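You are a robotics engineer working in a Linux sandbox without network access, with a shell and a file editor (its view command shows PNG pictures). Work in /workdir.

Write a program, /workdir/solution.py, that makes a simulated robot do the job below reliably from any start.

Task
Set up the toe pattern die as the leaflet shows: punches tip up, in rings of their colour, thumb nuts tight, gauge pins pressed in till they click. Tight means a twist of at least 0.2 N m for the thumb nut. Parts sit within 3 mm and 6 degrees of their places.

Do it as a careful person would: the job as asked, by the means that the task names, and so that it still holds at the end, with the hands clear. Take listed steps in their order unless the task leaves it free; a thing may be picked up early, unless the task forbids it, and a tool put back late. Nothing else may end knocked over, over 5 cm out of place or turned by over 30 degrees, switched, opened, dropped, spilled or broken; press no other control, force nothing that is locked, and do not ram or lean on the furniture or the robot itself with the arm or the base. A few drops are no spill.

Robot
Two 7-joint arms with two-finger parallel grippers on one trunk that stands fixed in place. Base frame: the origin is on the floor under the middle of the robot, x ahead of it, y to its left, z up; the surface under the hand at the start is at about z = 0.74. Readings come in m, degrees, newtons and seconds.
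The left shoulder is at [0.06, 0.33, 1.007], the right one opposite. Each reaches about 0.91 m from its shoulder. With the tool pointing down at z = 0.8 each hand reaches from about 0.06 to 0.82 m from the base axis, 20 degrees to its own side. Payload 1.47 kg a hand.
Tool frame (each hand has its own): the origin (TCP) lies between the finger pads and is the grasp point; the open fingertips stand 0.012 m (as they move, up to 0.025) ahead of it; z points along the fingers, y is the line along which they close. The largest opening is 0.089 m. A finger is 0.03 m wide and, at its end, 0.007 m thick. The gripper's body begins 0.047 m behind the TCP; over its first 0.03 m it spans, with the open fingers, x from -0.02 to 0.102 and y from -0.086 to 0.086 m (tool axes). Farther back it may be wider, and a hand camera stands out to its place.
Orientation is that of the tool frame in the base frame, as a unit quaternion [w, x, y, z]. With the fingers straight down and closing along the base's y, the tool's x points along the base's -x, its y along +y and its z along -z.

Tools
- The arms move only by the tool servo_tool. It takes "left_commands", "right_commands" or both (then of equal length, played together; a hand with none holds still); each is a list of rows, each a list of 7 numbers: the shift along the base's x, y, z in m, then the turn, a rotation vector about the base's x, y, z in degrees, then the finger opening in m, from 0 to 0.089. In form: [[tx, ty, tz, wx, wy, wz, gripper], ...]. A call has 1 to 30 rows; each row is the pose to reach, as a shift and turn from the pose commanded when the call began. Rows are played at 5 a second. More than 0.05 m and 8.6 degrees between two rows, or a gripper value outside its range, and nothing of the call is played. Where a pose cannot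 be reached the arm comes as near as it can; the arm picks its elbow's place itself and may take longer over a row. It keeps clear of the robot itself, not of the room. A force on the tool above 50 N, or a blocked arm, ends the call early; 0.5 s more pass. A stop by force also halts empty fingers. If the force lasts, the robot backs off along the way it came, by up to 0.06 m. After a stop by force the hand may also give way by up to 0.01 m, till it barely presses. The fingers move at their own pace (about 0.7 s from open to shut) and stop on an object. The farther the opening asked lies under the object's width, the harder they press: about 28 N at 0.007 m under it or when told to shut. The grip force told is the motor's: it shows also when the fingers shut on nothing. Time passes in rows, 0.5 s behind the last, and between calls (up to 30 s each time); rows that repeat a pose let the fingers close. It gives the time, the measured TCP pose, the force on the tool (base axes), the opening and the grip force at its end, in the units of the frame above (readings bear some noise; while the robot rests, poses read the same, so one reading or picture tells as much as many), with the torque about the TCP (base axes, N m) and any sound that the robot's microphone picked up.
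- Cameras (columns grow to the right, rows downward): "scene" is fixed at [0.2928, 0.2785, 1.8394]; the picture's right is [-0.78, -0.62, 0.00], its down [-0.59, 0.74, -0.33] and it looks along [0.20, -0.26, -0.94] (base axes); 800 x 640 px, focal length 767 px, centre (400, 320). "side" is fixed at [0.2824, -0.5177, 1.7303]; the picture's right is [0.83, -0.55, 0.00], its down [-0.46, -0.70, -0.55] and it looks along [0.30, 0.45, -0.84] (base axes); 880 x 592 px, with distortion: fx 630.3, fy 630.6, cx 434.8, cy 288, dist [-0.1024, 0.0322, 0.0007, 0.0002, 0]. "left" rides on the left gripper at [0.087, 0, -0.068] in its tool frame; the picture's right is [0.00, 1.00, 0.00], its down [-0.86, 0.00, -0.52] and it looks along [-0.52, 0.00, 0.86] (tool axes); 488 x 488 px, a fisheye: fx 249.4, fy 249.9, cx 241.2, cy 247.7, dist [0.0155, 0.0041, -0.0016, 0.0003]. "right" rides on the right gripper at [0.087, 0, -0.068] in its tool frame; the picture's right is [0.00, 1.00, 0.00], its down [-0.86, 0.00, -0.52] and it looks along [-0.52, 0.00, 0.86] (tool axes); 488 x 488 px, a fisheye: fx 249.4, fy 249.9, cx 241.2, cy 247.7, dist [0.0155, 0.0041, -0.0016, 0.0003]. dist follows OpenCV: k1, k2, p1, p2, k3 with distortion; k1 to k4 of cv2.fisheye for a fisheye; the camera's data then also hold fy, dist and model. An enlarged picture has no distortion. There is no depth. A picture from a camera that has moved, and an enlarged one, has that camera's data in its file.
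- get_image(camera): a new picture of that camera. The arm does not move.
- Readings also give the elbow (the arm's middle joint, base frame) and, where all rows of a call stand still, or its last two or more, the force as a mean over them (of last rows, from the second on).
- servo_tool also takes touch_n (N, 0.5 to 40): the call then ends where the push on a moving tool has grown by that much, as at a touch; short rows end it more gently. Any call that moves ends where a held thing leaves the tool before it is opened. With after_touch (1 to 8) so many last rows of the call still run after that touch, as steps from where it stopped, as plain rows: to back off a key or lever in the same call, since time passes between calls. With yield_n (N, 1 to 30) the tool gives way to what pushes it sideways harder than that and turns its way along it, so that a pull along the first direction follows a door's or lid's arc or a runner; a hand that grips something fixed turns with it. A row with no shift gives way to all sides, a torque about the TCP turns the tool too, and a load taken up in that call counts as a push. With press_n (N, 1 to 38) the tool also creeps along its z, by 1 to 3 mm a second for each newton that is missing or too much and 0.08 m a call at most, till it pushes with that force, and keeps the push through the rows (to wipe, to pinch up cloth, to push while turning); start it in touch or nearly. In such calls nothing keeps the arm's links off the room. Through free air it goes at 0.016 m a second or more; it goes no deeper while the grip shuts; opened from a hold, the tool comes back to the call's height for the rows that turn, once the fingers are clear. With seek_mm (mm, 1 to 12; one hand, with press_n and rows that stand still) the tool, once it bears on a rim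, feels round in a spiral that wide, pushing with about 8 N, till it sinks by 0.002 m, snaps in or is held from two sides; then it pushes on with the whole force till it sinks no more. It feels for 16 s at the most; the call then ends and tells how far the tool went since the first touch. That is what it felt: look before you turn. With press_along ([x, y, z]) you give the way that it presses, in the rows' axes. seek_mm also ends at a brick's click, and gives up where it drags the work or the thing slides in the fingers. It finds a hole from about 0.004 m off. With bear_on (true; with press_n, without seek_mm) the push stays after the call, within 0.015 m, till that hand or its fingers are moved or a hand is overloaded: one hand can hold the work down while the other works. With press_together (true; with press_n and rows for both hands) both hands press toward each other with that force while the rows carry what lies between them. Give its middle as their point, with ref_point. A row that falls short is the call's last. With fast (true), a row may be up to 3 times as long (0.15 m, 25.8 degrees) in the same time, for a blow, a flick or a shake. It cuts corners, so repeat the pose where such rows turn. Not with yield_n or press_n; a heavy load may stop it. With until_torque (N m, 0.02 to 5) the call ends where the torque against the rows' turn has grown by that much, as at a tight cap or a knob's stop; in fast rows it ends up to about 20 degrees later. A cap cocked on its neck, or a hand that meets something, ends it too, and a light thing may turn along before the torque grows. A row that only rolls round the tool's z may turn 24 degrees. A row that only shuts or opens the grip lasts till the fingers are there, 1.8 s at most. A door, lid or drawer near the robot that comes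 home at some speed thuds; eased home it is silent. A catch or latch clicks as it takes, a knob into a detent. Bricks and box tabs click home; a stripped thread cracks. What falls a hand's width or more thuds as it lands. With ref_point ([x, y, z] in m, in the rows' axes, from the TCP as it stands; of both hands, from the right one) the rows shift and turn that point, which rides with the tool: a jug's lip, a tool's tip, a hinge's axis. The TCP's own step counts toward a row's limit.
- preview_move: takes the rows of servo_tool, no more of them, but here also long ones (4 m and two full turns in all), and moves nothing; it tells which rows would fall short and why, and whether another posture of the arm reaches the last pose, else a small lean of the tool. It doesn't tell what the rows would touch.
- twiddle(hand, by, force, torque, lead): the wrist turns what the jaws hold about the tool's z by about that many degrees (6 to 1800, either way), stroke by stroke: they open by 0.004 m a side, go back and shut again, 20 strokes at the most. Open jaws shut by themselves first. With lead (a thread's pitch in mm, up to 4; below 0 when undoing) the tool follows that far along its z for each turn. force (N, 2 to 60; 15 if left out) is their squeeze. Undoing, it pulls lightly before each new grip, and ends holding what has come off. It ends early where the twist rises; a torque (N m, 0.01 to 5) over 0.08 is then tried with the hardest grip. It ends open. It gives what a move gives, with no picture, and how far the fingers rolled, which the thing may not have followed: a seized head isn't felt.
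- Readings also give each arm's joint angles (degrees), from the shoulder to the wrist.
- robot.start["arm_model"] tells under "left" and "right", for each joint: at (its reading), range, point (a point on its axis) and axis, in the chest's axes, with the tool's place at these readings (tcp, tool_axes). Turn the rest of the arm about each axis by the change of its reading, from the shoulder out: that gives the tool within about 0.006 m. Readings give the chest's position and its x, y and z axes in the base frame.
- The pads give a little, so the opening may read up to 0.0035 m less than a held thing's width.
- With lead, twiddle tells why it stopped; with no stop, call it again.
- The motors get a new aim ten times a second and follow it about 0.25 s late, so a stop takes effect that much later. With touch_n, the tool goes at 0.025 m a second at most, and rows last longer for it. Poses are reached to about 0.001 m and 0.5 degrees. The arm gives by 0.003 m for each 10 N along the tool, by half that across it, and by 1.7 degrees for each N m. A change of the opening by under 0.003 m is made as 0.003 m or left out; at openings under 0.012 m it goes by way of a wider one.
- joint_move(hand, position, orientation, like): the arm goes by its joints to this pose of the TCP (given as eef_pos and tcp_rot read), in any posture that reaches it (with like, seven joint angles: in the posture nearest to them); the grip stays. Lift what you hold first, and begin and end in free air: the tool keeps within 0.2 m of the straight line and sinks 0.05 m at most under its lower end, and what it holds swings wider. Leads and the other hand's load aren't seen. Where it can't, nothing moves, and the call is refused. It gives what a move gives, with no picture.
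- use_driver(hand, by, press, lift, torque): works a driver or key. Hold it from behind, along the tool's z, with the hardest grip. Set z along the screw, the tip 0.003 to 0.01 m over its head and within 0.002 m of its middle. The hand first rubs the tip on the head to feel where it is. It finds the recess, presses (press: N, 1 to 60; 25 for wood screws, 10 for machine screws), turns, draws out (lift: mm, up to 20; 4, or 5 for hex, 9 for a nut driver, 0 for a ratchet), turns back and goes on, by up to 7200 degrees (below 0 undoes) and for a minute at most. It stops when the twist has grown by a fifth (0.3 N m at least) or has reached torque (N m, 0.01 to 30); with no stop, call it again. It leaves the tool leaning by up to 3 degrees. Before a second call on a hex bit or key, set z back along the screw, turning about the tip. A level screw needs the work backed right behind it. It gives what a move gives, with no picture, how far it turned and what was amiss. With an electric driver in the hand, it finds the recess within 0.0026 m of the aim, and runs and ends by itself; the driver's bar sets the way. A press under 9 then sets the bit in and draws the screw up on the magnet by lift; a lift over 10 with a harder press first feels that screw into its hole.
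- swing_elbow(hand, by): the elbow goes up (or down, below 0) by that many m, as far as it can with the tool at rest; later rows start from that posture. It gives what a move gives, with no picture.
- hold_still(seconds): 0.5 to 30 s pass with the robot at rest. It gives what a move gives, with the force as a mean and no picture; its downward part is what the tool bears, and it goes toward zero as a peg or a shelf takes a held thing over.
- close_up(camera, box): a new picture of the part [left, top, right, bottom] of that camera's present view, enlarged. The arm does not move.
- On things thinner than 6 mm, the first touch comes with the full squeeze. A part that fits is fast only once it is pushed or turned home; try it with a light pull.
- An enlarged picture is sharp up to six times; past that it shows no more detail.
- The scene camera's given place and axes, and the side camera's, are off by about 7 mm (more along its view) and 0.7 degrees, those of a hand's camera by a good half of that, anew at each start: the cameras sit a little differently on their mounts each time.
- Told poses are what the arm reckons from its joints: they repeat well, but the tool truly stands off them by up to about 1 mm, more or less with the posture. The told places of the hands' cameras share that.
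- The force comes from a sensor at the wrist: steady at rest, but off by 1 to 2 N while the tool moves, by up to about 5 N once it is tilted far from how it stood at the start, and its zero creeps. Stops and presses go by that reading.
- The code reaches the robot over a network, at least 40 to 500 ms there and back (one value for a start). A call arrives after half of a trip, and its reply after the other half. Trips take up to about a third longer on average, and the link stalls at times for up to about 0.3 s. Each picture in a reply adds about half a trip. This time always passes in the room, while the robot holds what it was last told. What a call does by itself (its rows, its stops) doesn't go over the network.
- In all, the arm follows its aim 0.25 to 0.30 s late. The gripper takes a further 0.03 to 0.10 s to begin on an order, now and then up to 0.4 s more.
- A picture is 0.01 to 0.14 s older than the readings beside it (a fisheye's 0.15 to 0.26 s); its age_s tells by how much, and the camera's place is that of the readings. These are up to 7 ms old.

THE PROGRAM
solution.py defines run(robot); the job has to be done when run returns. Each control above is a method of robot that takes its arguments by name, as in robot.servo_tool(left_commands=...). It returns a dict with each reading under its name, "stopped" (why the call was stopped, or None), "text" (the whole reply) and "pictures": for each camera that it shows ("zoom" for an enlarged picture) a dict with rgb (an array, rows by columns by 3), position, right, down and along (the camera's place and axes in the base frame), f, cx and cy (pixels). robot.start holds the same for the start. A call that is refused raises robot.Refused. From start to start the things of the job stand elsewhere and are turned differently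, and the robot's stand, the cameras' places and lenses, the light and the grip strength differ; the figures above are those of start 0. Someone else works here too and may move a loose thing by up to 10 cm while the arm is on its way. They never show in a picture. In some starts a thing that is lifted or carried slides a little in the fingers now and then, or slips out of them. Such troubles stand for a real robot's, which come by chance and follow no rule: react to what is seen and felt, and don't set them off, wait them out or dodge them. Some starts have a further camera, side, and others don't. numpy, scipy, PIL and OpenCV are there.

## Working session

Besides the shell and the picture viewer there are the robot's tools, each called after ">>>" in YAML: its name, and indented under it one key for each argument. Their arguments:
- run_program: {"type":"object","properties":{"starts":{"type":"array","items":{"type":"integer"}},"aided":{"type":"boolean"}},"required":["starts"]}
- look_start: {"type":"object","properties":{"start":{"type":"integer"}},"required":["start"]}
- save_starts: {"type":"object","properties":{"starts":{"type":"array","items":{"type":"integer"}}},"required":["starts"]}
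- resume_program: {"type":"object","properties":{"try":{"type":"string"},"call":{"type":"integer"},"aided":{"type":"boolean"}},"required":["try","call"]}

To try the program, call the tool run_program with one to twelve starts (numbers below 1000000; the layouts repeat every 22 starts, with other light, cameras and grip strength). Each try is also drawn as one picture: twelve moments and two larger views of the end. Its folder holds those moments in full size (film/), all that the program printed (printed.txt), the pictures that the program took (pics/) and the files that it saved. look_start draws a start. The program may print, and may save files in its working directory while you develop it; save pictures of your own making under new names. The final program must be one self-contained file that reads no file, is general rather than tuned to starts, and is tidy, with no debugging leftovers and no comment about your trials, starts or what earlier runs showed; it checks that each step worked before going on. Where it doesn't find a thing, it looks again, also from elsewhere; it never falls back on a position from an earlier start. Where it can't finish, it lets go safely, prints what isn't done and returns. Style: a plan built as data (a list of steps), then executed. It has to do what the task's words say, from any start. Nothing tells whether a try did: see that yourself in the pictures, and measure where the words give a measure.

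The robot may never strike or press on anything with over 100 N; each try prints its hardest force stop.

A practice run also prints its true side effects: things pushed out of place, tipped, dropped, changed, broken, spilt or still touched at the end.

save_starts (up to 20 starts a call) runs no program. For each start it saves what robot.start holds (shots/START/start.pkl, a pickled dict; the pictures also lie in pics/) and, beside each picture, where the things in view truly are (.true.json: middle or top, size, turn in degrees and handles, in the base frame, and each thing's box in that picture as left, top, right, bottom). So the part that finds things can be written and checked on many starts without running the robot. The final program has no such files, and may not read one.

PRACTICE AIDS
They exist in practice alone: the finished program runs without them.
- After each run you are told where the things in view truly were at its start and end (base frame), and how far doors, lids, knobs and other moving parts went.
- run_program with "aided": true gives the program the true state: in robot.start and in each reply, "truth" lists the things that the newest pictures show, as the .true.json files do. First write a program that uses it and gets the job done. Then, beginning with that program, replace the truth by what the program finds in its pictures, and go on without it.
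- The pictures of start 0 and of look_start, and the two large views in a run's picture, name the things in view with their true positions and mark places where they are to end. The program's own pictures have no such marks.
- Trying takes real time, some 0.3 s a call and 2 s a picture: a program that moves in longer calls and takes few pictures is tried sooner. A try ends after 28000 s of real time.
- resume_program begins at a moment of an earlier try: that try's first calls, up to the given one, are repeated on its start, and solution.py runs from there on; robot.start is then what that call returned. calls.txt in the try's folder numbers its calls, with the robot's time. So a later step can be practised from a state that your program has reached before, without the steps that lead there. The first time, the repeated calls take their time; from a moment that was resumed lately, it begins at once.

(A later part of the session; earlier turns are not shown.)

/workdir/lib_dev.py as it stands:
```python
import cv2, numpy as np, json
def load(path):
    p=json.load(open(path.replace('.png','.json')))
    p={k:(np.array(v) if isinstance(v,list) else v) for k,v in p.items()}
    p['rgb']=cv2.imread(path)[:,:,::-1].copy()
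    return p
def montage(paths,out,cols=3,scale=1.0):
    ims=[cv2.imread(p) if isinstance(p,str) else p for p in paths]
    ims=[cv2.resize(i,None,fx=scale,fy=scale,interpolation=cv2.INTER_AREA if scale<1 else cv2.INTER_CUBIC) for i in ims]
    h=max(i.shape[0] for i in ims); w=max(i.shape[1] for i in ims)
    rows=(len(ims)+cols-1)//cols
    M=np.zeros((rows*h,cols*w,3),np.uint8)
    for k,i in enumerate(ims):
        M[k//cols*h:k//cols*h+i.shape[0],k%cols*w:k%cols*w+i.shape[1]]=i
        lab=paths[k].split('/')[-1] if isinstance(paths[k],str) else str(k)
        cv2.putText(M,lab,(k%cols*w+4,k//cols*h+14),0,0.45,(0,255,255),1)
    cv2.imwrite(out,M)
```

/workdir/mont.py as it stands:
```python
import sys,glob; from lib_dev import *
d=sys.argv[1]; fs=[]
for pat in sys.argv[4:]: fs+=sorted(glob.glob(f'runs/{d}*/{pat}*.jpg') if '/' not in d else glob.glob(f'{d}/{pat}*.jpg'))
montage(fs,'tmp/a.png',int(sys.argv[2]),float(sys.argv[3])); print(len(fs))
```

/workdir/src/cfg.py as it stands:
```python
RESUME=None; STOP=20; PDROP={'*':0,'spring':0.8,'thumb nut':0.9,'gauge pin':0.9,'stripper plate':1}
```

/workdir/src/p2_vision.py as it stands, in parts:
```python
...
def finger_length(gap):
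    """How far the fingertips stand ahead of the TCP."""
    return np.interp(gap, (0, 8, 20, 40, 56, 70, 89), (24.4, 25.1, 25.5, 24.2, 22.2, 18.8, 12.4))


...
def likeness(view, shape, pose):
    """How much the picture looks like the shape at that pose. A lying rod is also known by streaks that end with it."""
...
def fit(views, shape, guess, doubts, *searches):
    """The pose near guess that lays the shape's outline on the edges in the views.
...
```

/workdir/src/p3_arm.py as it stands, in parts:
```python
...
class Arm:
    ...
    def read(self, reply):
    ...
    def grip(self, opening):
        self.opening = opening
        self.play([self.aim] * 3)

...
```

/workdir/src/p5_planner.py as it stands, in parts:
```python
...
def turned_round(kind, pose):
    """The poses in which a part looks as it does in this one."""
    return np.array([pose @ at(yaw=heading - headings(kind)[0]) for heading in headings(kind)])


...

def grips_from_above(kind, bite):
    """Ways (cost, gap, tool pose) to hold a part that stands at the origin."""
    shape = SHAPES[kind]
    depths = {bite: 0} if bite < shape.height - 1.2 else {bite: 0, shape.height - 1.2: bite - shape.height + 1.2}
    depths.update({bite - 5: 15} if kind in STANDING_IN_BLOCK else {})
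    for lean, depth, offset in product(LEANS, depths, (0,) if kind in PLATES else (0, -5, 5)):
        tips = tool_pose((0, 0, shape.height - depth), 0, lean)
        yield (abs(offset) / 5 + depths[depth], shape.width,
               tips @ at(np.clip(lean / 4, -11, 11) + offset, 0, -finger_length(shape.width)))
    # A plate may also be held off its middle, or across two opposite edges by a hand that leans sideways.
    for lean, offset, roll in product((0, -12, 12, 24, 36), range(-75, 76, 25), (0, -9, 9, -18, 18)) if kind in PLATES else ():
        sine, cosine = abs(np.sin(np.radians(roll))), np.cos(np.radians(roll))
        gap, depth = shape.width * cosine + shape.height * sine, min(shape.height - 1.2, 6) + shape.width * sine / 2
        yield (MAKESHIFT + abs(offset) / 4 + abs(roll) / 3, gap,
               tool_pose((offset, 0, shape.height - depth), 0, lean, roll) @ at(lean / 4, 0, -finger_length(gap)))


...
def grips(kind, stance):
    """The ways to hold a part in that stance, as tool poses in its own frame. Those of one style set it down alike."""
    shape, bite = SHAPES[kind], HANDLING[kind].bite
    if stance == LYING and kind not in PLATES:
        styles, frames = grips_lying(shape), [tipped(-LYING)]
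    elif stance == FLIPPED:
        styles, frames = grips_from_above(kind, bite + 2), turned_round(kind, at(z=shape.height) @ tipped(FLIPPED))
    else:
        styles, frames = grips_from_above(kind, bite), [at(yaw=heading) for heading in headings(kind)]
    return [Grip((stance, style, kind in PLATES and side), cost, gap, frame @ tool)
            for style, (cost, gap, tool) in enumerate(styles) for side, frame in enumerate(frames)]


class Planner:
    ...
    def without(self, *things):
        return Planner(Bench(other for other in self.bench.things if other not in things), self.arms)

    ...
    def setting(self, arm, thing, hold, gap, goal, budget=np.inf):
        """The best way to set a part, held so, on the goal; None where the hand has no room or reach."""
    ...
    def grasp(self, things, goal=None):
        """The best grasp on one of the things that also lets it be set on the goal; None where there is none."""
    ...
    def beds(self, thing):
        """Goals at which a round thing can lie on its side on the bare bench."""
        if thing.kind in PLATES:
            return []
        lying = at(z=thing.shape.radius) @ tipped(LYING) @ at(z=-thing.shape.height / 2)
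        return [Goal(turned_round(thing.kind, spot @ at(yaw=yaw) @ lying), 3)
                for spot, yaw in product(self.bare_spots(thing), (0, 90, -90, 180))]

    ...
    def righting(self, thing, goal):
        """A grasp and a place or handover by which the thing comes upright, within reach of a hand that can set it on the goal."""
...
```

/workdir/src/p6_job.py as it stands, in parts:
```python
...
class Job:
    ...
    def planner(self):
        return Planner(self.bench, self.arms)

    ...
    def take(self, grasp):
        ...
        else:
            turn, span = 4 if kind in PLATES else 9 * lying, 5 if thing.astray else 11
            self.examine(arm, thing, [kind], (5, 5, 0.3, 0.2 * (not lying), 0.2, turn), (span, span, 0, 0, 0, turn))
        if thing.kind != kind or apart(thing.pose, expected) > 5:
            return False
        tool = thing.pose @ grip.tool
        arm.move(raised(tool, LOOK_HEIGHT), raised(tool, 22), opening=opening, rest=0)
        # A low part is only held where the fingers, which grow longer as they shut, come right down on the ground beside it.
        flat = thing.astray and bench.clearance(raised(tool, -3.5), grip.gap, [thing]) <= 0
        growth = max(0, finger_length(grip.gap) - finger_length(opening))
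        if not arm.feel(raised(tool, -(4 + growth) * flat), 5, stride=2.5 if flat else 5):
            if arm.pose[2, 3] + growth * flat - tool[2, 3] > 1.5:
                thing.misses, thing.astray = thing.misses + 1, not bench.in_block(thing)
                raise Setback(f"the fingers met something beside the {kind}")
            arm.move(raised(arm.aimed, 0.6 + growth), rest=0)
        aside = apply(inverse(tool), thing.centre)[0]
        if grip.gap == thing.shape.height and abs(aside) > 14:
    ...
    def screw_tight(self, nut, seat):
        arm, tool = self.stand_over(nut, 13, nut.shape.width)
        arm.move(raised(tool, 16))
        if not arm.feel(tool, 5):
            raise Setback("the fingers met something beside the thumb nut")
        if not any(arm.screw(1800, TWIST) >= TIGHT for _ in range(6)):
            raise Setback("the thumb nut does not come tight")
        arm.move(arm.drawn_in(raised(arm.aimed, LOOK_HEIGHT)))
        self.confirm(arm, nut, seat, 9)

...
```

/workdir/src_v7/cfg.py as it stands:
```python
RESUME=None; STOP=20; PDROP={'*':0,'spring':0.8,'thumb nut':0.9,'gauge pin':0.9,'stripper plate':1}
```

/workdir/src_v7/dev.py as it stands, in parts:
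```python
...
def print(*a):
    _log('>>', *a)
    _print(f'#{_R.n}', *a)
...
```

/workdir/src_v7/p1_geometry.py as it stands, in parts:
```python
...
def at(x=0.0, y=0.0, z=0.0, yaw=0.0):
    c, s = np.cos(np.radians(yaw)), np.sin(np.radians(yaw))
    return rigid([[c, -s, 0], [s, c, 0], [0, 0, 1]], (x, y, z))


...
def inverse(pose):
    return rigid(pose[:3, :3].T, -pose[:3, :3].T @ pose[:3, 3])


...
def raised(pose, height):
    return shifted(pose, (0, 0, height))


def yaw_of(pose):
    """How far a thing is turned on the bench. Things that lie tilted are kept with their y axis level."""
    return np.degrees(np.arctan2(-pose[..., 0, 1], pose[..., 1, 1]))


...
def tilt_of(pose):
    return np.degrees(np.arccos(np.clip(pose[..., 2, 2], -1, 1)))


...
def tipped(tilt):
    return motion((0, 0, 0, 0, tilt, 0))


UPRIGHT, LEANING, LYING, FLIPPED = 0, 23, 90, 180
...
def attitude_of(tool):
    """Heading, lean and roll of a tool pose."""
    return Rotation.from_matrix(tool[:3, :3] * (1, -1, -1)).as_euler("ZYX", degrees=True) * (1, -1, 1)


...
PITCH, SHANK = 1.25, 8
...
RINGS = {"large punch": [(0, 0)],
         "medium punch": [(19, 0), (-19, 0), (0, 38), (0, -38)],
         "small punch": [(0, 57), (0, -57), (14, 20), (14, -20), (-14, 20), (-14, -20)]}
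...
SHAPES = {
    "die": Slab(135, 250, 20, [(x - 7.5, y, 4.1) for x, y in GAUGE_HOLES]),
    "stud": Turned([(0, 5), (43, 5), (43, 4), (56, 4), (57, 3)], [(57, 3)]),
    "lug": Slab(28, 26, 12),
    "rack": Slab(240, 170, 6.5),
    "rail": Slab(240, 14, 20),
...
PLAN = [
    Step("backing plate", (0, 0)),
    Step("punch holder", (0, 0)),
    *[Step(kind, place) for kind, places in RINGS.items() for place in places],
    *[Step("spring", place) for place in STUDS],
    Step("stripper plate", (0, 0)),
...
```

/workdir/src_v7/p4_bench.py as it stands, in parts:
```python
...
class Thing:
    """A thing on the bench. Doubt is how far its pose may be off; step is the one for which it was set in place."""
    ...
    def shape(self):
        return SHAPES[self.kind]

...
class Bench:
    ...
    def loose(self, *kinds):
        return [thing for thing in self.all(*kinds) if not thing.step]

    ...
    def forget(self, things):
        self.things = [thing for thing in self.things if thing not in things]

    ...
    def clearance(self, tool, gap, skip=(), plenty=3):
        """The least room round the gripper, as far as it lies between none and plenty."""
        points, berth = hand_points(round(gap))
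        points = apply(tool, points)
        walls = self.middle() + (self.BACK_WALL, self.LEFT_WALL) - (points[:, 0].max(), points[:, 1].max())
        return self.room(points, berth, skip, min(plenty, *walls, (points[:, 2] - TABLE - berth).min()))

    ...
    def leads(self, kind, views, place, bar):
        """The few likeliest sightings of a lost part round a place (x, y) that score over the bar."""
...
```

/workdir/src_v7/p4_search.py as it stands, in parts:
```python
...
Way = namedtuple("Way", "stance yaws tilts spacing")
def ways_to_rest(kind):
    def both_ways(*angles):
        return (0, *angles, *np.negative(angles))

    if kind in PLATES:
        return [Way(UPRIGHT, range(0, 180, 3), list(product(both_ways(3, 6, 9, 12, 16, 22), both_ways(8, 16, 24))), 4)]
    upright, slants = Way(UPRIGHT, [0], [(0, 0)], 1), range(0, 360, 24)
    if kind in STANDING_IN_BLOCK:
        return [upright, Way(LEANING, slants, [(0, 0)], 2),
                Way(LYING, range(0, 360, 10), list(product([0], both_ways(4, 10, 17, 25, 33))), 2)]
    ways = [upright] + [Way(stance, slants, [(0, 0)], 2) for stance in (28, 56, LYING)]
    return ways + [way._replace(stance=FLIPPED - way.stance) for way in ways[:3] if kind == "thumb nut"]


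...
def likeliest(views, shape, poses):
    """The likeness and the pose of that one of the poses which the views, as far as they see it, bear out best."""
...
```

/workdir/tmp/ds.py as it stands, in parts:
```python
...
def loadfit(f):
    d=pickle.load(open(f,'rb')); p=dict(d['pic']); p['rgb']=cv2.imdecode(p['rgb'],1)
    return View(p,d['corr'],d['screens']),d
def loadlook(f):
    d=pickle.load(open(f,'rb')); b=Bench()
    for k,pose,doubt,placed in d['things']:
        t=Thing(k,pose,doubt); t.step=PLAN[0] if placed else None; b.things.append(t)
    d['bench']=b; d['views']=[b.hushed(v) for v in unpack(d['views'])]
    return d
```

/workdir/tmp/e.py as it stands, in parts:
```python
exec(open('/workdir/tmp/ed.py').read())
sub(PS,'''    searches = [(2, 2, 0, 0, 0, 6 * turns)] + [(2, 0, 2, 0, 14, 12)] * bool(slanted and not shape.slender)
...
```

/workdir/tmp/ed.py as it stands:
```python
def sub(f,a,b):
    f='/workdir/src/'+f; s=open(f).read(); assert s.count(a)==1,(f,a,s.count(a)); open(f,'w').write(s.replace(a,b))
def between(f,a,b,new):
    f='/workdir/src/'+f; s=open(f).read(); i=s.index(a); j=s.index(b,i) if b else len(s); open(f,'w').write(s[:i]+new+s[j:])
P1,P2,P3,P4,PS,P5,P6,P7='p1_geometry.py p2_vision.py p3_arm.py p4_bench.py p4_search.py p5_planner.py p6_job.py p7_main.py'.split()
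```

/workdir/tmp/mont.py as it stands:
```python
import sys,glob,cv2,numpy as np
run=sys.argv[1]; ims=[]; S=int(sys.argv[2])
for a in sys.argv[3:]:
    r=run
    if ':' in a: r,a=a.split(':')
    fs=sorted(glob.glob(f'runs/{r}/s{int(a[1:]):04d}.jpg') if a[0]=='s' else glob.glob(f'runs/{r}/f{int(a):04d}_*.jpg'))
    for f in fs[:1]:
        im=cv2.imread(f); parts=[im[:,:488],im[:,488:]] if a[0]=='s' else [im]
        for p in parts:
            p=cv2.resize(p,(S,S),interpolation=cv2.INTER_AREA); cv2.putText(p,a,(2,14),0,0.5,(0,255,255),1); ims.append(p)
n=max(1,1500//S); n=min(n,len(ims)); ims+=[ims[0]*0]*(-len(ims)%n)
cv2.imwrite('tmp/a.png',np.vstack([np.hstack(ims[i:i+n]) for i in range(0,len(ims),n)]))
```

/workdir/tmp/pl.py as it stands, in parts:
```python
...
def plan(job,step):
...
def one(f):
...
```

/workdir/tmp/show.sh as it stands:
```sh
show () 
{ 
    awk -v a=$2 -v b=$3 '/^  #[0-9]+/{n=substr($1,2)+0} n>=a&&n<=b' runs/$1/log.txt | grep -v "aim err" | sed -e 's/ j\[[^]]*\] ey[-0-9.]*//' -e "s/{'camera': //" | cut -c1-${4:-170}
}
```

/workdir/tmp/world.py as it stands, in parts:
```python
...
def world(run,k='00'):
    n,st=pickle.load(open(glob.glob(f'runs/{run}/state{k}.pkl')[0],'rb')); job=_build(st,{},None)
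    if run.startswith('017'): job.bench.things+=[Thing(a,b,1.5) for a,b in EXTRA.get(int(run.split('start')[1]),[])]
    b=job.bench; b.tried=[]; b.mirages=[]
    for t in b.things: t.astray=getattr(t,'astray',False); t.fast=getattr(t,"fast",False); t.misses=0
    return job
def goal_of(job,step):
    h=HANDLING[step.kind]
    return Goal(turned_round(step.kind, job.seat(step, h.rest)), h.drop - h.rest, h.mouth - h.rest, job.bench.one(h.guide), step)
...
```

```bash
cd /workdir; . tmp/show.sh; show 036_start2050 640 664 260; echo; show 036_start2050 700 740 150 | grep -v "servo"
```

```text
  #640 t1678 servo r 3  p[499.6, -58.9, 771.7] g27.5 F[-0.5, 0.5, -0.4] 
  #641 t1679 servo r 3  p[499.6, -58.9, 794.2] g27.5 F[-0.6, 0.5, -1.3] 
  #642 t1686 servo r 26  p[617.7, -141.4, 871.0] g27.5 F[-0.5, 0.4, -1.4] 
  #643 close_up 'right', 'box': [142, 215, 332, 381]}
    f0643_210_thumb_nut sup 0.83/108 at [616.58, -140.48, 838.21] yaw 15.17 d [-0.84, 1.1, -0.98, -0.2, 0.57, -0.0]
  #644 close_up 'right', 'box': [30, 83, 344, 303]}
    f0644_211_die sup 0.73/134 at [625.99, -58.79, 739.73] yaw -0.21 d [1.43, 0.92, -0.27, -0.09, 0.02, -0.31]
  -- let_down target [618.21, -140.64, 811.86] drop 0.0 att [14.9, 0.5, 0.0] hold [-0.85, -1.12, 32.8, 165.92, 68.95, 0.75]
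  #645 t1689 servo r 5 {'touch_n': 6} p[619.2, -141.2, 853.6] g27.5 F[-0.5, 0.5, -0.9] 
  #646 t1691 servo r 3  p[618.9, -141.1, 852.5] g27.5 F[-0.5, 0.4, -1.1] 
  #647 t1693 servo r 5 {'touch_n': 5} p[618.6, -141.4, 843.6] g27.5 F[-1.0, 0.4, -0.8] ["stopped in row 5 (right hand): the force on the tool changed by as much as was asked; the commanded pose now lies on the row's line, as far along as the tool got"]
  #648 t1695 servo r 3  p[618.6, -141.4, 843.6] g35.6 F[-0.7, 0.4, -0.6] 
  #649 t1697 servo r 4  p[618.5, -140.8, 889.2] g35.6 F[-0.5, 0.4, -0.5] 
  #650 close_up 'right', 'box': [177, 187, 300, 313]}
    f0650_212_thumb_nut sup 0.85/118 at [617.94, -140.63, 811.2] yaw -30.21 d [-0.24, -0.13, -0.66, -0.13, 0.1, 0.0]
  #651 t1700 servo r 4  p[617.0, -142.0, 886.5] g44.8 F[-0.8, 0.7, -0.3] 
  #652 close_up 'right', 'box': [159, 172, 317, 330]}
    f0652_213_thumb_nut sup 0.92/118 at [617.79, -140.43, 811.03] yaw -29.91 d [-0.14, 1.42, -0.97, -0.36, 0.03, -0.0]
  #653 t1703 servo r 3  p[617.4, -140.4, 856.9] g44.8 F[-0.6, 0.6, -0.5] 
  #654 t1705 servo r 8 {'touch_n': 5} p[617.4, -140.3, 840.5] g44.8 F[-0.7, 0.3, -0.4] 
  #655 t1768 twidd r 0 {'hand': 'right', 'by': 1800, 'torque': 0.32, 'lead': 1.25} p[617.2, -141.9, 837.6] g41.6 F[-0.7, 0.7, -0.7] ['fingers rolled: 1060.0', 'strokes: 7']
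  #656 t1829 twidd r 0 {'hand': 'right', 'by': 1800, 'torque': 0.32, 'lead': 1.25} p[617.0, -141.8, 835.0] g41.2 F[-0.7, 0.8, -0.7] ['fingers rolled: 920.0', 'strokes: 6']
  #657 t1910 twidd r 0 {'hand': 'right', 'by': 1800, 'torque': 0.32, 'lead': 1.25} p[616.7, -141.8, 833.8] g41.2 F[-0.4, 0.4, -0.6] ['fingers rolled: 562.0', 'strokes: 9']
  #658 t1973 twidd r 0 {'hand': 'right', 'by': 1800, 'torque': 0.32, 'lead': 1.25} p[616.9, -141.9, 833.6] g41.2 F[-0.2, 0.6, -0.8] ['fingers rolled: 689.0', 'strokes: 7']
  #659 t2036 twidd r 0 {'hand': 'right', 'by': 1800, 'torque': 0.32, 'lead': 1.25} p[617.2, -141.2, 833.3] g41.2 F[-0.3, 0.6, -1.0] ['fingers rolled: 601.0', 'strokes: 7']
  #660 t2096 twidd r 0 {'hand': 'right', 'by': 1800, 'torque': 0.32, 'lead': 1.25} p[617.6, -141.0, 832.1] g41.2 F[-0.6, 1.0, -1.2] ['fingers rolled: 670.0', 'strokes: 6']
>> Setback: the thumb nut does not come tight
  #661 t2098 servo r 3  p[617.6, -141.0, 832.1] g46.4 F[-0.4, 0.8, -1.3] 
  #662 t2103 servo r 20  p[618.0, -141.3, 851.9] g46.4 F[-0.6, 0.8, -1.0] 
  #663 t2108 servo r 20  p[617.2, -141.3, 871.7] g46.4 F[-0.4, 0.9, -1.1] 
  #664 t2111 servo r 7  p[617.7, -141.4, 876.4] g46.4 F[-0.3, 0.9, -1.0] 

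  #700 close_up 'right', 'box': [206, 194, 270, 295]}
    f0700_257_gauge_pin sup 0.86/110 at [580.41, -403.28, 744.67] yaw -5.00 d [-1.29, 0.56, -0.15, -0.1, 0.48, 0.0]
>> Setback: FORCED drop of the gauge pin at [609.0, -330.0, 772.0]
  #712 close_up 'right', 'box': [134, 98, 374, 313]}
  #715 close_up 'right', 'box': [133, 97, 374, 313]}
  -- sighting gauge pin 0.19 at [578.3, -380.8, 787.0] tilt 23 yaw 71
  -- sighting gauge pin 0.16 at [605.7, -368.1, 762.4] tilt 73 yaw -110
  -- sighting gauge pin 0.14 at [590.7, -284.1, 789.3] tilt 0 yaw -0
  #717 close_up 'right', 'box': [169, 142, 310, 281]}
  #720 close_up 'right', 'box': [170, 141, 311, 280]}
  -- sighting gauge pin 0.00 at [581.1, -383.5, 787.3] tilt 23 yaw 78
  #722 close_up 'right', 'box': [169, 142, 310, 281]}
  #725 close_up 'right', 'box': [170, 142, 311, 281]}
  -- sighting gauge pin 0.02 at [600.1, -366.3, 761.3] tilt 72 yaw -98
  -- sighting gauge pin -0.02 at [607.9, -370.2, 763.8] tilt 108 yaw 78
  #727 close_up 'right', 'box': [169, 143, 308, 280]}
  #730 close_up 'right', 'box': [169, 143, 307, 279]}
  -- sighting gauge pin 0.02 at [591.8, -283.1, 789.3] tilt 0 yaw 0
  #732 close_up 'right', 'box': [170, 142, 310, 281]}
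  #735 close_up 'right', 'box': [169, 143, 309, 282]}
  -- sighting gauge pin 0.01 at [610.8, -329.3, 789.3] tilt 0 yaw 0
  #737 get_image 'left'}
  #738 get_image 'right'}
    f0738_258_leaflet sup 0.97/79 at [790.4, -119.37, 740.19] yaw -0.72 d [20.73, -59.94, 0.19, -0.45, 0.27, -0.81]
    f0738_259_leaflet sup 0.95/78 at [788.46, -116.45, 740.38] yaw -0.72 d [18.8, -57.01, 0.38, 0.45, -0.04, -0.81]
    f0738_260_block sup 0.97/144 at [549.2, -319.76, 739.83] yaw -4.91 d [-0.82, 0.17, -0.17, -0.08, 0.01, 0.09]
    f0738_261_block sup 0.67/144 at [551.24, -296.25, 739.66] yaw -4.95 d [-0.21, -6.29, -0.34, -0.06, 0.07, 0.05]
    f0738_262_block sup 0.65/144 at [547.29, -342.59, 739.37] yaw -4.98 d [0.64, 7.49, -0.63, -0.13, -0.04, 0.02]
  #739 close_up 'right', 'box': [123, 138, 166, 180]}
    f0739_263_spring sup 0.34/118 at [624.42, -199.76, 740.11] yaw 0.00 d [-13.58, 14.24, 0.11, -0.02, 0.07, -0.0]
    f0739_264_thumb_nut sup 0.35/118 at [625.79, -202.88, 739.99] yaw -0.00 d [-12.21, 11.12, -0.01, -0.01, -0.0, 0.0]
  #740 close_up 'left', 'box': [283, 152, 324, 193]}
    f0740_265_spring sup 0.24/58 at [630.32, 110.03, 739.97] yaw 0.00 d [-11.68, 8.03, -0.03, -0.02, 0.0, 0.0]
    f0740_266_thumb_nut sup 0.24/118 at [630.75, 89.75, 740.0] yaw 0.00 d [-11.25, -12.25, 0.0, 0.02, -0.02, -0.0]
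```

```bash
cd /workdir; . tmp/show.sh; show 036_start2052 556 568 200; echo; show 036_start2052 704 715 200;  echo; show 036_start2053 1002 1012 200; echo;  show 036_start2053 1043 1052 200
```

```text
  #556 t1371 servo l 3  p[503.3, -110.9, 768.9] g14.0 F[-0.7, -0.3, 2.0] 
  #557 t1373 servo l 4 {'touch_n': 5} p[503.2, -110.8, 768.9] g14.0 F[-0.3, -0.1, 1.3] ["stopped in row 4 (left hand): the force on the tool changed by as much as was asked; the commanded pose now lie
  #558 t1374 servo l 3  p[503.1, -110.8, 769.0] g21.6 F[-0.9, -0.3, 0.9] 
  #559 t1376 servo l 4  p[503.3, -110.7, 813.6] g21.6 F[-0.7, -0.2, 0.2] 
  -- choose gauge pin at [468.5, -110.5, 747.0] left att [180.0, -0.0, 0.0] gap 8/20 cost 34.3 HANDOVER [500.0, -45.0, 801.0] cpu 0.9
  #560 t1378 servo l 2  p[503.3, -110.2, 875.1] g21.6 F[-0.8, -0.2, 0.2] 
  #561 t1382 servo l 20  p[487.7, -111.2, 873.9] g21.6 F[0.7, -0.3, 0.3] 
  #562 t1385 servo l 12  p[481.3, -110.9, 815.3] g21.6 F[0.1, -0.6, 0.4] 
  #563 close_up 'left', 'box': [196, 192, 295, 345]}
    f0563_198_gauge_pin sup 0.52/124 at [468.84, -109.62, 747.02] yaw -2.47 d [-0.02, 0.85, 0.34, 2.47, -0.07, -0.0]
  #564 t1387 servo l 2  p[481.7, -110.2, 792.1] g21.6 F[0.0, -0.3, 0.3] 
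  #565 t1389 servo l 6 {'touch_n': 5} p[481.8, -110.6, 770.5] g21.6 F[0.1, -0.4, 0.2] 
  #566 t1390 servo l 3  p[482.3, -111.8, 774.1] g0.0 F[-0.1, -0.3, 5.7] 
>> Setback: the fingers missed the gauge pin
  #567 t1392 servo l 3  p[482.3, -111.8, 774.6] g4.0 F[0.4, -0.4, 1.4] 
  #568 t1394 servo l 7  p[481.7, -110.2, 814.9] g4.0 F[0.0, -0.3, 0.2] 

  #704 t1638 servo r 3  p[476.3, -110.7, 766.5] g12.8 F[-0.3, -1.1, 0.5] 
  #705 t1639 servo r 4  p[476.4, -111.0, 811.7] g12.8 F[-0.3, -0.9, 0.3] 
  -- choose gauge pin at [468.5, -110.5, 747.0] left att [180.0, -0.0, 0.0] gap 8/20 cost 37.2 HANDOVER [500.0, -45.0, 801.0] cpu 0.9
  #706 t1641 servo r 2  p[475.3, -110.6, 873.4] g12.8 F[-0.4, -0.8, 0.7] 
  #707 t1646 servo r 20  p[464.3, -347.8, 996.8] g88.7 F[-0.4, -0.8, 0.1] 
  #708 t1648 servo r 10  p[460.0, -430.4, 1039.7] g88.7 F[0.0, -0.8, 0.5] 
  #709 t1653 servo l 20  p[483.2, -40.9, 907.2] g20.3 F[0.2, -0.4, 0.4] 
  #710 t1656 servo l 11  p[481.4, -109.8, 815.6] g20.3 F[-0.1, -0.5, 0.7] 
  #711 close_up 'left', 'box': [195, 192, 293, 344]}
    f0711_247_gauge_pin sup 0.73/124 at [470.36, -110.98, 747.0] yaw -1.46 d [0.0, -0.51, 1.86, 1.46, -0.02, -0.0]
  #712 t1657 servo l 2  p[483.6, -111.8, 793.2] g20.3 F[-0.3, -0.6, 0.6] 
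  #713 t1659 servo l 6 {'touch_n': 5} p[483.2, -111.2, 770.4] g20.3 F[0.0, -0.3, 0.4] 
  #714 t1660 servo l 3  p[484.3, -112.9, 774.5] g0.0 F[-0.1, -0.7, 5.6] 
>> Setback: the fingers missed the gauge pin
  #715 t1662 servo l 3  p[484.1, -112.7, 774.8] g4.0 F[-0.5, -0.5, 1.6] 

  #1002 t2383 servo r 10  p[742.1, -175.9, 899.8] g88.8 F[-0.6, 0.2, 0.7] 
  #1003 close_up 'right', 'box': [240, 198, 352, 316]}
  #1004 t2388 servo r 20  p[742.1, -176.0, 900.0] g88.8 F[-1.0, -0.1, 0.3] 
  #1005 t2390 servo r 6  p[742.0, -175.9, 899.8] g88.8 F[-0.8, 0.3, 0.1] 
  #1006 close_up 'right', 'box': [91, 93, 231, 232]}
  -- sighting gauge pin 0.34 at [817.8, -159.1, 746.3] tilt 89 yaw 115
  -- sighting gauge pin 0.24 at [817.8, -159.1, 746.3] tilt 91 yaw -65
>> found gauge pin [818.0, -159.0, 746.0] tilt 89
==== state f1006 at call 1006, real 2341 s, cpu 265 s
  -- choose gauge pin at [831.0, -187.7, 745.6] right att [4.0, 40.0, 1.0] gap 63/79 cost 68.5 STOPOVER ([468.0, -110.0, 747.0], 90) cpu 0.2
  #1007 t2395 servo r 15  p[813.9, -159.8, 813.1] g78.8 F[-0.9, 0.6, 0.8] 
  #1008 close_up 'right', 'box': [147, 246, 323, 374]}
    f1008_300_gauge_pin sup 0.63/126 at [830.72, -186.98, 745.4] yaw 114.78 d [0.26, -0.08, 0.77, -0.14, -0.04, 0.0]
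  #1009 t2397 servo r 2  p[813.3, -158.8, 789.5] g78.8 F[-1.1, 0.7, 1.0] 
  #1010 t2398 servo r 6 {'touch_n': 5} p[813.4, -159.0, 767.9] g78.8 F[-1.0, 0.6, 0.5] 
  #1011 t2400 servo r 3  p[812.6, -159.1, 770.6] g24.4 F[-4.5, -0.3, 4.5] 
>> Setback: the fingers missed the gauge pin
  #1012 t2402 servo r 3  p[812.4, -159.3, 770.7] g29.6 F[-0.8, 0.6, 0.6] 

  #1043 t2470 joint r 0 {'hand': 'right', 'position': [0.5315466889688963, -0.11019972941349053, 0.8910507251464989], 'orientation': [-0.261216077683231, 0.0030124098150588366, 0.9652739286505628, -0.
  #1044 t2475 servo r 20  p[469.1, -388.5, 1018.2] g88.8 F[-1.0, 0.1, 0.0] 
  #1045 t2477 servo r 6  p[459.8, -430.2, 1039.7] g88.8 F[-0.9, 0.3, 0.4] 
  #1046 t2482 servo l 20  p[483.9, -40.5, 907.1] g19.6 F[0.6, -0.3, 0.4] 
  #1047 t2485 servo l 10  p[481.4, -110.1, 815.5] g19.6 F[0.2, 0.2, 0.3] 
  #1048 close_up 'left', 'box': [190, 191, 290, 346]}
    f1048_302_gauge_pin sup 0.83/124 at [470.3, -109.28, 747.02] yaw -0.79 d [-0.02, 0.96, 1.8, 0.79, -0.03, -0.0]
  #1049 t2486 servo l 2  p[484.2, -109.8, 793.3] g19.6 F[0.1, 0.5, 0.6] 
  #1050 t2488 servo l 6 {'touch_n': 5} p[483.8, -109.0, 770.1] g19.6 F[0.2, 0.2, 0.1] 
  #1051 t2490 servo l 3  p[484.5, -110.3, 773.9] g0.0 F[0.0, 0.3, 5.5] 
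>> Setback: the fingers missed the gauge pin
  #1052 t2492 servo l 3  p[484.5, -110.3, 774.2] g0.0 F[0.1, 0.4, 1.2] 
```

```bash
cd /workdir; . tmp/show.sh; show 036_start2050 665 699 160 | grep "twid"; grep -h twidd runs/036_start205[13]/log.txt | cut -c1-12,85-240; cat > tmp/q.py <<'E'
exec(open('tmp/ds.py').read())
np.set_printoptions(suppress=True)
for f in ['036_start2052/f0563','036_start2052/f0711','036_start2053/f1048','036_start2053/f1008']:
    v,d=loadfit(glob.glob(f'runs/{f}*.pkl')[0]); sh=SHAPES['gauge pin']; g=d['out'][0]
    for tilt,z in ((90,747),(85.7,744)):
        G=at(*g[:2,3],z,yaw_of(g))@tipped(tilt)
        o=fit([v],sh,G,(5,5,0.3,0,0.2,9),(3,3,0,0,0,3))
        print(f,tilt,'%.2f'%o.support,'%.2f'%likeness(v,sh,o.pose),np.round(o.pose[:3,3],1),round(tilt_of(o.pose),1))
E
python3 tmp/q.py; python3 tmp/mont.py 036_start2052 490 563 711 036_start2053:1048 036_start2050:s715
```

```text
  #695 t2218 twidd r 0 {'hand': 'right', 'by': 1800, 'torque': 0.32, 'lead': 1.25} p[616.8, -141.4, 831.3] g40.9 F[-0.5, 1.0, -1.3] ['fingers rolled: 653.0', 's
  #551 t1049666.5, 71.4, 838.2] g41.2 F[-0.4, -0.4, -0.2] j[0, 50, 37, 72, -30, 66, -164] ey0.30 ['fingers rolled: 1080.0', 'strokes: 7']
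  #552 t1109666.2, 71.8, 836.2] g41.2 F[-0.3, -0.3, 0.0] j[0, 50, 35, 72, -28, 65, -156] ey0.30 ['fingers rolled: 890.0', 'strokes: 6']
  #553 t1179665.6, 71.1, 835.3] g41.2 F[-0.4, 0.0, 0.0] j[22, 45, 0, 72, 0, 62, 24] ey0.23 ['fingers rolled: 585.0', 'strokes: 8']
  #554 t1238667.1, 71.3, 834.4] g40.7 F[-0.2, 0.0, -0.1] j[21, 45, 2, 72, -1, 62, 13] ey0.24 ['fingers rolled: 587.0', 'strokes: 7', 'stopped: the twist at the wrist ro
  #619 t1440[666.9, -91.8, 837.9] g41.2 F[0.0, -0.5, -0.9] j[41, 47, -30, 75, 24, 63, 167] ey-0.19 ['fingers rolled: 1080.0', 'strokes: 7']
  #620 t1500[666.7, -91.9, 835.7] g41.2 F[-0.3, -0.8, -0.8] j[39, 45, -25, 77, 19, 61, 160] ey-0.20 ['fingers rolled: 890.0', 'strokes: 6']
  #621 t1544[665.7, -90.2, 834.6] g41.6 F[0.1, -0.6, -1.0] j[26, 43, -6, 76, 3, 59, 64] ey-0.23 ['fingers rolled: 298.0', 'strokes: 6', 'stopped: the twist at the wrist
  #491 t996 666.6, -28.6, 838.5] g41.2 F[-1.1, 0.5, 0.5] j[39, 51, -22, 65, 19, 66, 161] ey-0.18 ['fingers rolled: 1070.0', 'strokes: 7']
  #492 t1057[667.0, -28.1, 835.3] g41.2 F[-1.4, 0.0, 0.6] j[39, 52, -22, 64, 18, 66, 161] ey-0.18 ['fingers rolled: 900.0', 'strokes: 6']
  #493 t1090[667.2, -28.1, 834.7] g41.2 F[-1.4, -0.1, 0.7] j[25, 49, 1, 65, -2, 64, 33] ey-0.22 ['fingers rolled: 205.0', 'strokes: 4', 'stopped: the twist at the wrist
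  #592 t1333[666.9, -192.5, 839.1] g41.6 F[-1.4, -0.1, 1.1] j[27, 38, -19, 86, 14, 57, 151] ey-0.24 ['fingers rolled: 1060.0', 'strokes: 7']
  #593 t1394[667.3, -192.1, 835.6] g41.6 F[-1.2, -0.4, 1.0] j[33, 40, -27, 86, 20, 58, 169] ey-0.23 ['fingers rolled: 920.0', 'strokes: 6']
  #594 t1473[667.6, -191.2, 835.6] g41.2 F[-1.0, -0.3, 0.7] j[30, 39, -23, 86, 18, 58, 119] ey-0.23 ['fingers rolled: 492.0', 'strokes: 9']
  #595 t1531[667.0, -192.0, 835.6] g41.2 F[-1.2, -0.2, 0.4] j[17, 37, -5, 86, 4, 56, 43] ey-0.27 ['fingers rolled: 509.0', 'strokes: 6', 'stopped: the twist at the wris
036_start2052/f0563 90 0.71 0.40 [ 468.8 -111.1  747.1] 90.0
036_start2052/f0563 85.7 0.73 0.40 [ 468.  -111.1  743.9] 85.8
036_start2052/f0711 90 0.74 0.39 [ 470.4 -111.   747. ] 90.0
036_start2052/f0711 85.7 0.77 0.39 [ 469.4 -110.9  743.9] 85.7
036_start2053/f1048 90 0.82 0.38 [ 470.2 -109.3  747.1] 89.9
036_start2053/f1048 85.7 0.82 0.45 [ 469.4 -109.3  743.9] 85.8
036_start2053/f1008 90 0.66 0.29 [ 830.9 -187.1  746.9] 90.0
036_start2053/f1008 85.7 0.71 0.30 [ 830.8 -187.2  744.2] 85.8
```

View /workdir/tmp/a.png

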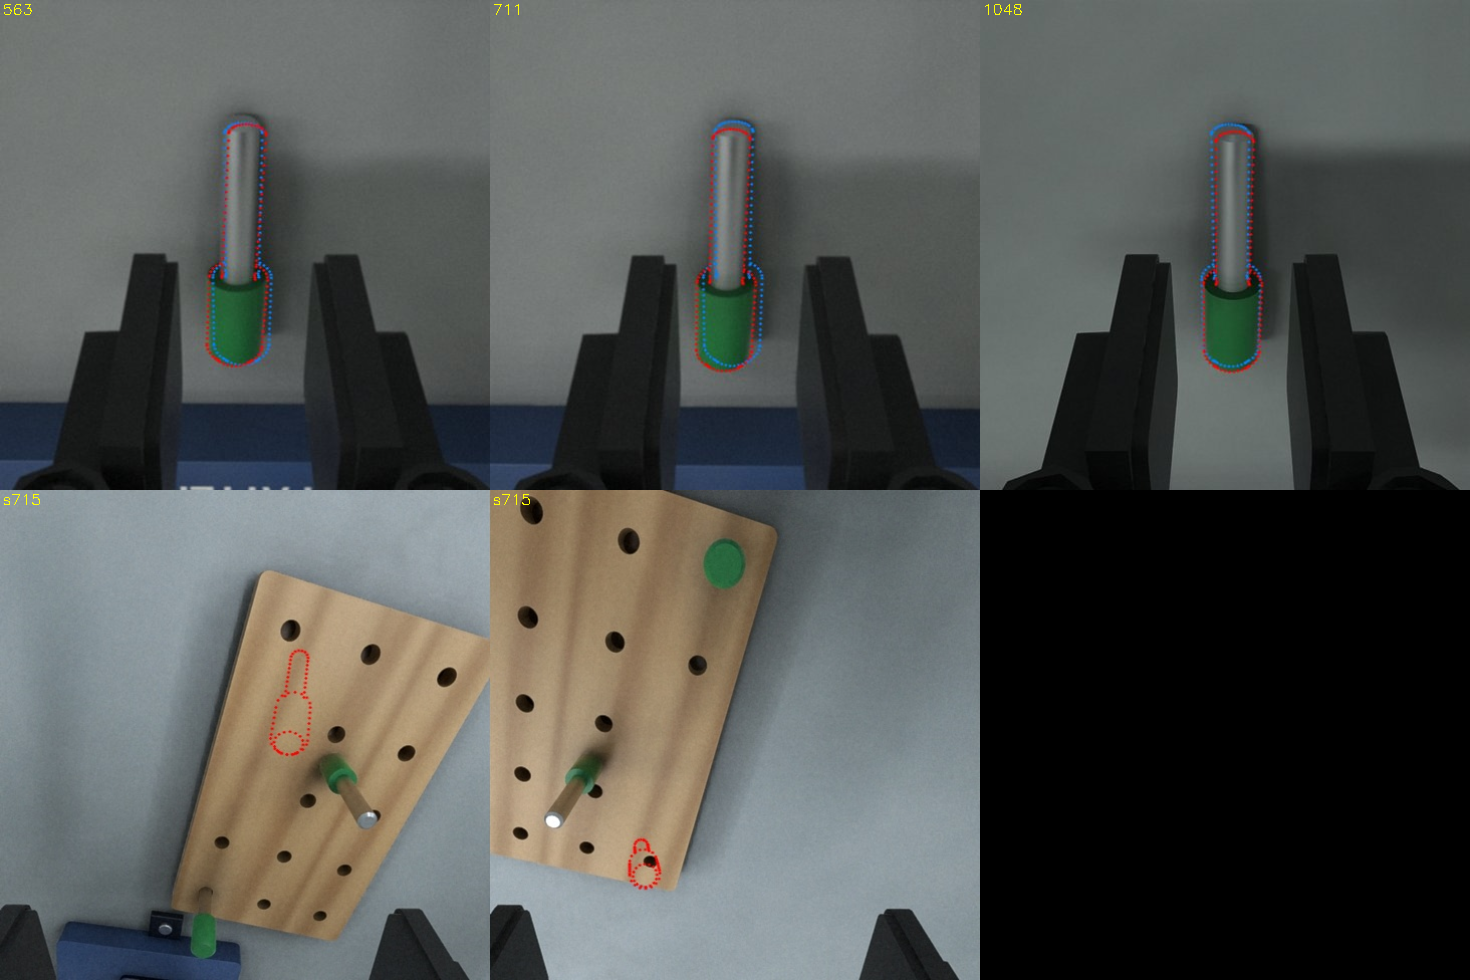

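```bash
cd /workdir; python3 - <<'E'
exec(open('/workdir/tmp/ed.py').read())
sub(PS,'''        return [upright, Way(LEANING, slants, [(0, 0)], 2),
                Way(LYING, range(0, 360, 10), list(product([0], both_ways(4, 10, 17, 25, 33))), 2)]
''','''        lying = Way(LYING, range(0, 360, 10), list(product([0], both_ways(4, 10, 17, 25, 33))), 2)
        return [upright, Way(LEANING, slants, [(0, 0)], 2), lying] + [upright._replace(stance=FLIPPED)] * (kind not in RINGS)
''')
sub(P5,'''def grips_from_above(kind, bite):
    """Ways (cost, gap, tool pose) to hold a part that stands at the origin."""''','''def grips_from_above(kind, bite, width):
    """Ways (cost, gap, tool pose) to hold a part that stands at the origin, where it has that width."""''')
sub(P5,'''        yield (abs(offset) / 5 + depths[depth], shape.width,
               tips @ at(np.clip(lean / 4, -11, 11) + offset, 0, -finger_length(shape.width)))''',
'''        yield abs(offset) / 5 + depths[depth], width, tips @ at(np.clip(lean / 4, -11, 11) + offset, 0, -finger_length(width))''')
sub(P5,'''        gap, depth = shape.width * cosine + shape.height * sine, min(shape.height - 1.2, 6) + shape.width * sine / 2''',
'''        gap, depth = width * cosine + shape.height * sine, min(shape.height - 1.2, 6) + width * sine / 2''')
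sub(P5,'''        styles, frames = grips_from_above(kind, bite + 2), turned_round(kind, at(z=shape.height) @ tipped(FLIPPED))''',
'''        styles = grips_from_above(kind, bite + 2, SHANK if shape.slender else shape.width)
        frames = turned_round(kind, at(z=shape.height) @ tipped(FLIPPED))''')
sub(P5,"grips_from_above(kind, bite), [at","grips_from_above(kind, bite, shape.width), [at")
sub(P6,"bench.clearance(raised(tool, -3.5), grip.gap, [thing]) <= 0","bench.clearance(raised(tool, -6 if thing.shape.slender else -3.5), grip.gap, [thing]) <= 0")
sub(P6,"for _ in range(6)):","for _ in range(9)):")
E
cat > tmp/q.py <<'E'
exec(open('tmp/pl.py').read().split('def one')[0])
for run in ['036_start2050','036_start2053']:
  for xy in [(0,0),(600,150),(520,-80),(760,-300)]:
    job=world(run,'18'); b=job.bench; step=PLAN[18]; b.forget(b.loose(step.kind)[:1])
    p=b.one('block').pose@at(20,20,18) if xy==(0,0) else at(*xy,740)
    b.things.append(Thing(step.kind,p@at(z=63)@tipped(180),1,True)); t0=time.time()
    print(run,xy,plan(job,step),round(time.time()-t0))
d=loadlook('runs/036_start2050/look0715.pkl')
for t in d['bench'].leads('gauge pin',d['views'],d['place'],0.06): print(np.round(t.centre),tilt_of(t.pose),likeliest(d['views'],t.shape,[t.pose])[0])
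E
export OMP_NUM_THREADS=1; python3 tmp/q.py
```

```text
036_start2050 (0, 0) ['NONE'] 2
036_start2050 (600, 150) ['NONE'] 2
036_start2050 (520, -80) ['NONE'] 3
036_start2050 (760, -300) ['NONE'] 2
036_start2053 (0, 0) ['NONE'] 2
036_start2053 (600, 150) ['NONE'] 2
036_start2053 (520, -80) ['NONE'] 3
036_start2053 (760, -300) ['NONE'] 2
[ 542. -344.  789.] 179.95863834842447 0.6202645679478753
[ 578. -381.  787.] 23.04590883870459 0.18616264962326706
[ 599. -325.  789.] 179.9786159667712 0.1841169045651065
[ 547. -336.  789.] 180.0 0.1763466106499276
```

```bash
cd /workdir; cat > tmp/q.py <<'E'
exec(open('tmp/pl.py').read().split('def one')[0])
job=world('036_start2050','18'); b=job.bench; step=PLAN[18]; b.forget(b.loose(step.kind)[:1])
th=Thing(step.kind,at(520,-80,740)@at(z=63)@tipped(180),1,True); b.things.append(th)
P=job.planner(); print(P.grasp([th]) is not None)
for drop in (3,6,9,12):
  for bed in P.beds(th)[:4]:
    g=P.grasp([th],bed._replace(drop=drop)); 
    print(drop,g and (round(g.cost),attitude_of(th.pose@g.grip.tool).round(), P.setting(g.arm,th,inverse(g.grip.tool),g.grip.gap,bed._replace(drop=drop)).drop), P.without(th).righting(Thing(th.kind,bed.poses[0]),goal_of(job,step)) is not None)
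E
export OMP_NUM_THREADS=1; python3 tmp/q.py
```

```text
True
3 None True
3 None True
3 None True
3 None True
6 (34, array([-75.,  55.,   0.]), np.float64(6.0)) True
6 None True
6 (32, array([-15.,  55.,   0.]), np.float64(6.0)) True
6 None True
9 (33, array([-75., -19.,   0.]), np.float64(9.0)) True
9 (34, array([ 75., -35.,  -0.]), np.float64(9.0)) True
9 (32, array([-15.,  55.,   0.]), np.float64(6.0)) True
9 None True
12 (33, array([-75., -19.,   0.]), np.float64(9.0)) True
12 (34, array([ 75., -35.,  -0.]), np.float64(9.0)) True
12 (32, array([-15.,  55.,   0.]), np.float64(6.0)) True
12 None True
```

```bash
cd /workdir; python3 - <<'E'
exec(open('/workdir/tmp/ed.py').read())
sub(P5,"spot @ at(yaw=yaw) @ lying), 3)","spot @ at(yaw=yaw) @ lying), 6 if thing.shape.slender else 3)")
E
echo "RESUME=None; STOP=20; PDROP={'*':0}" > src/cfg.py; ./build.sh src/dev.py src/devrun.py src/cfg.py
```

```text
(no output)
```

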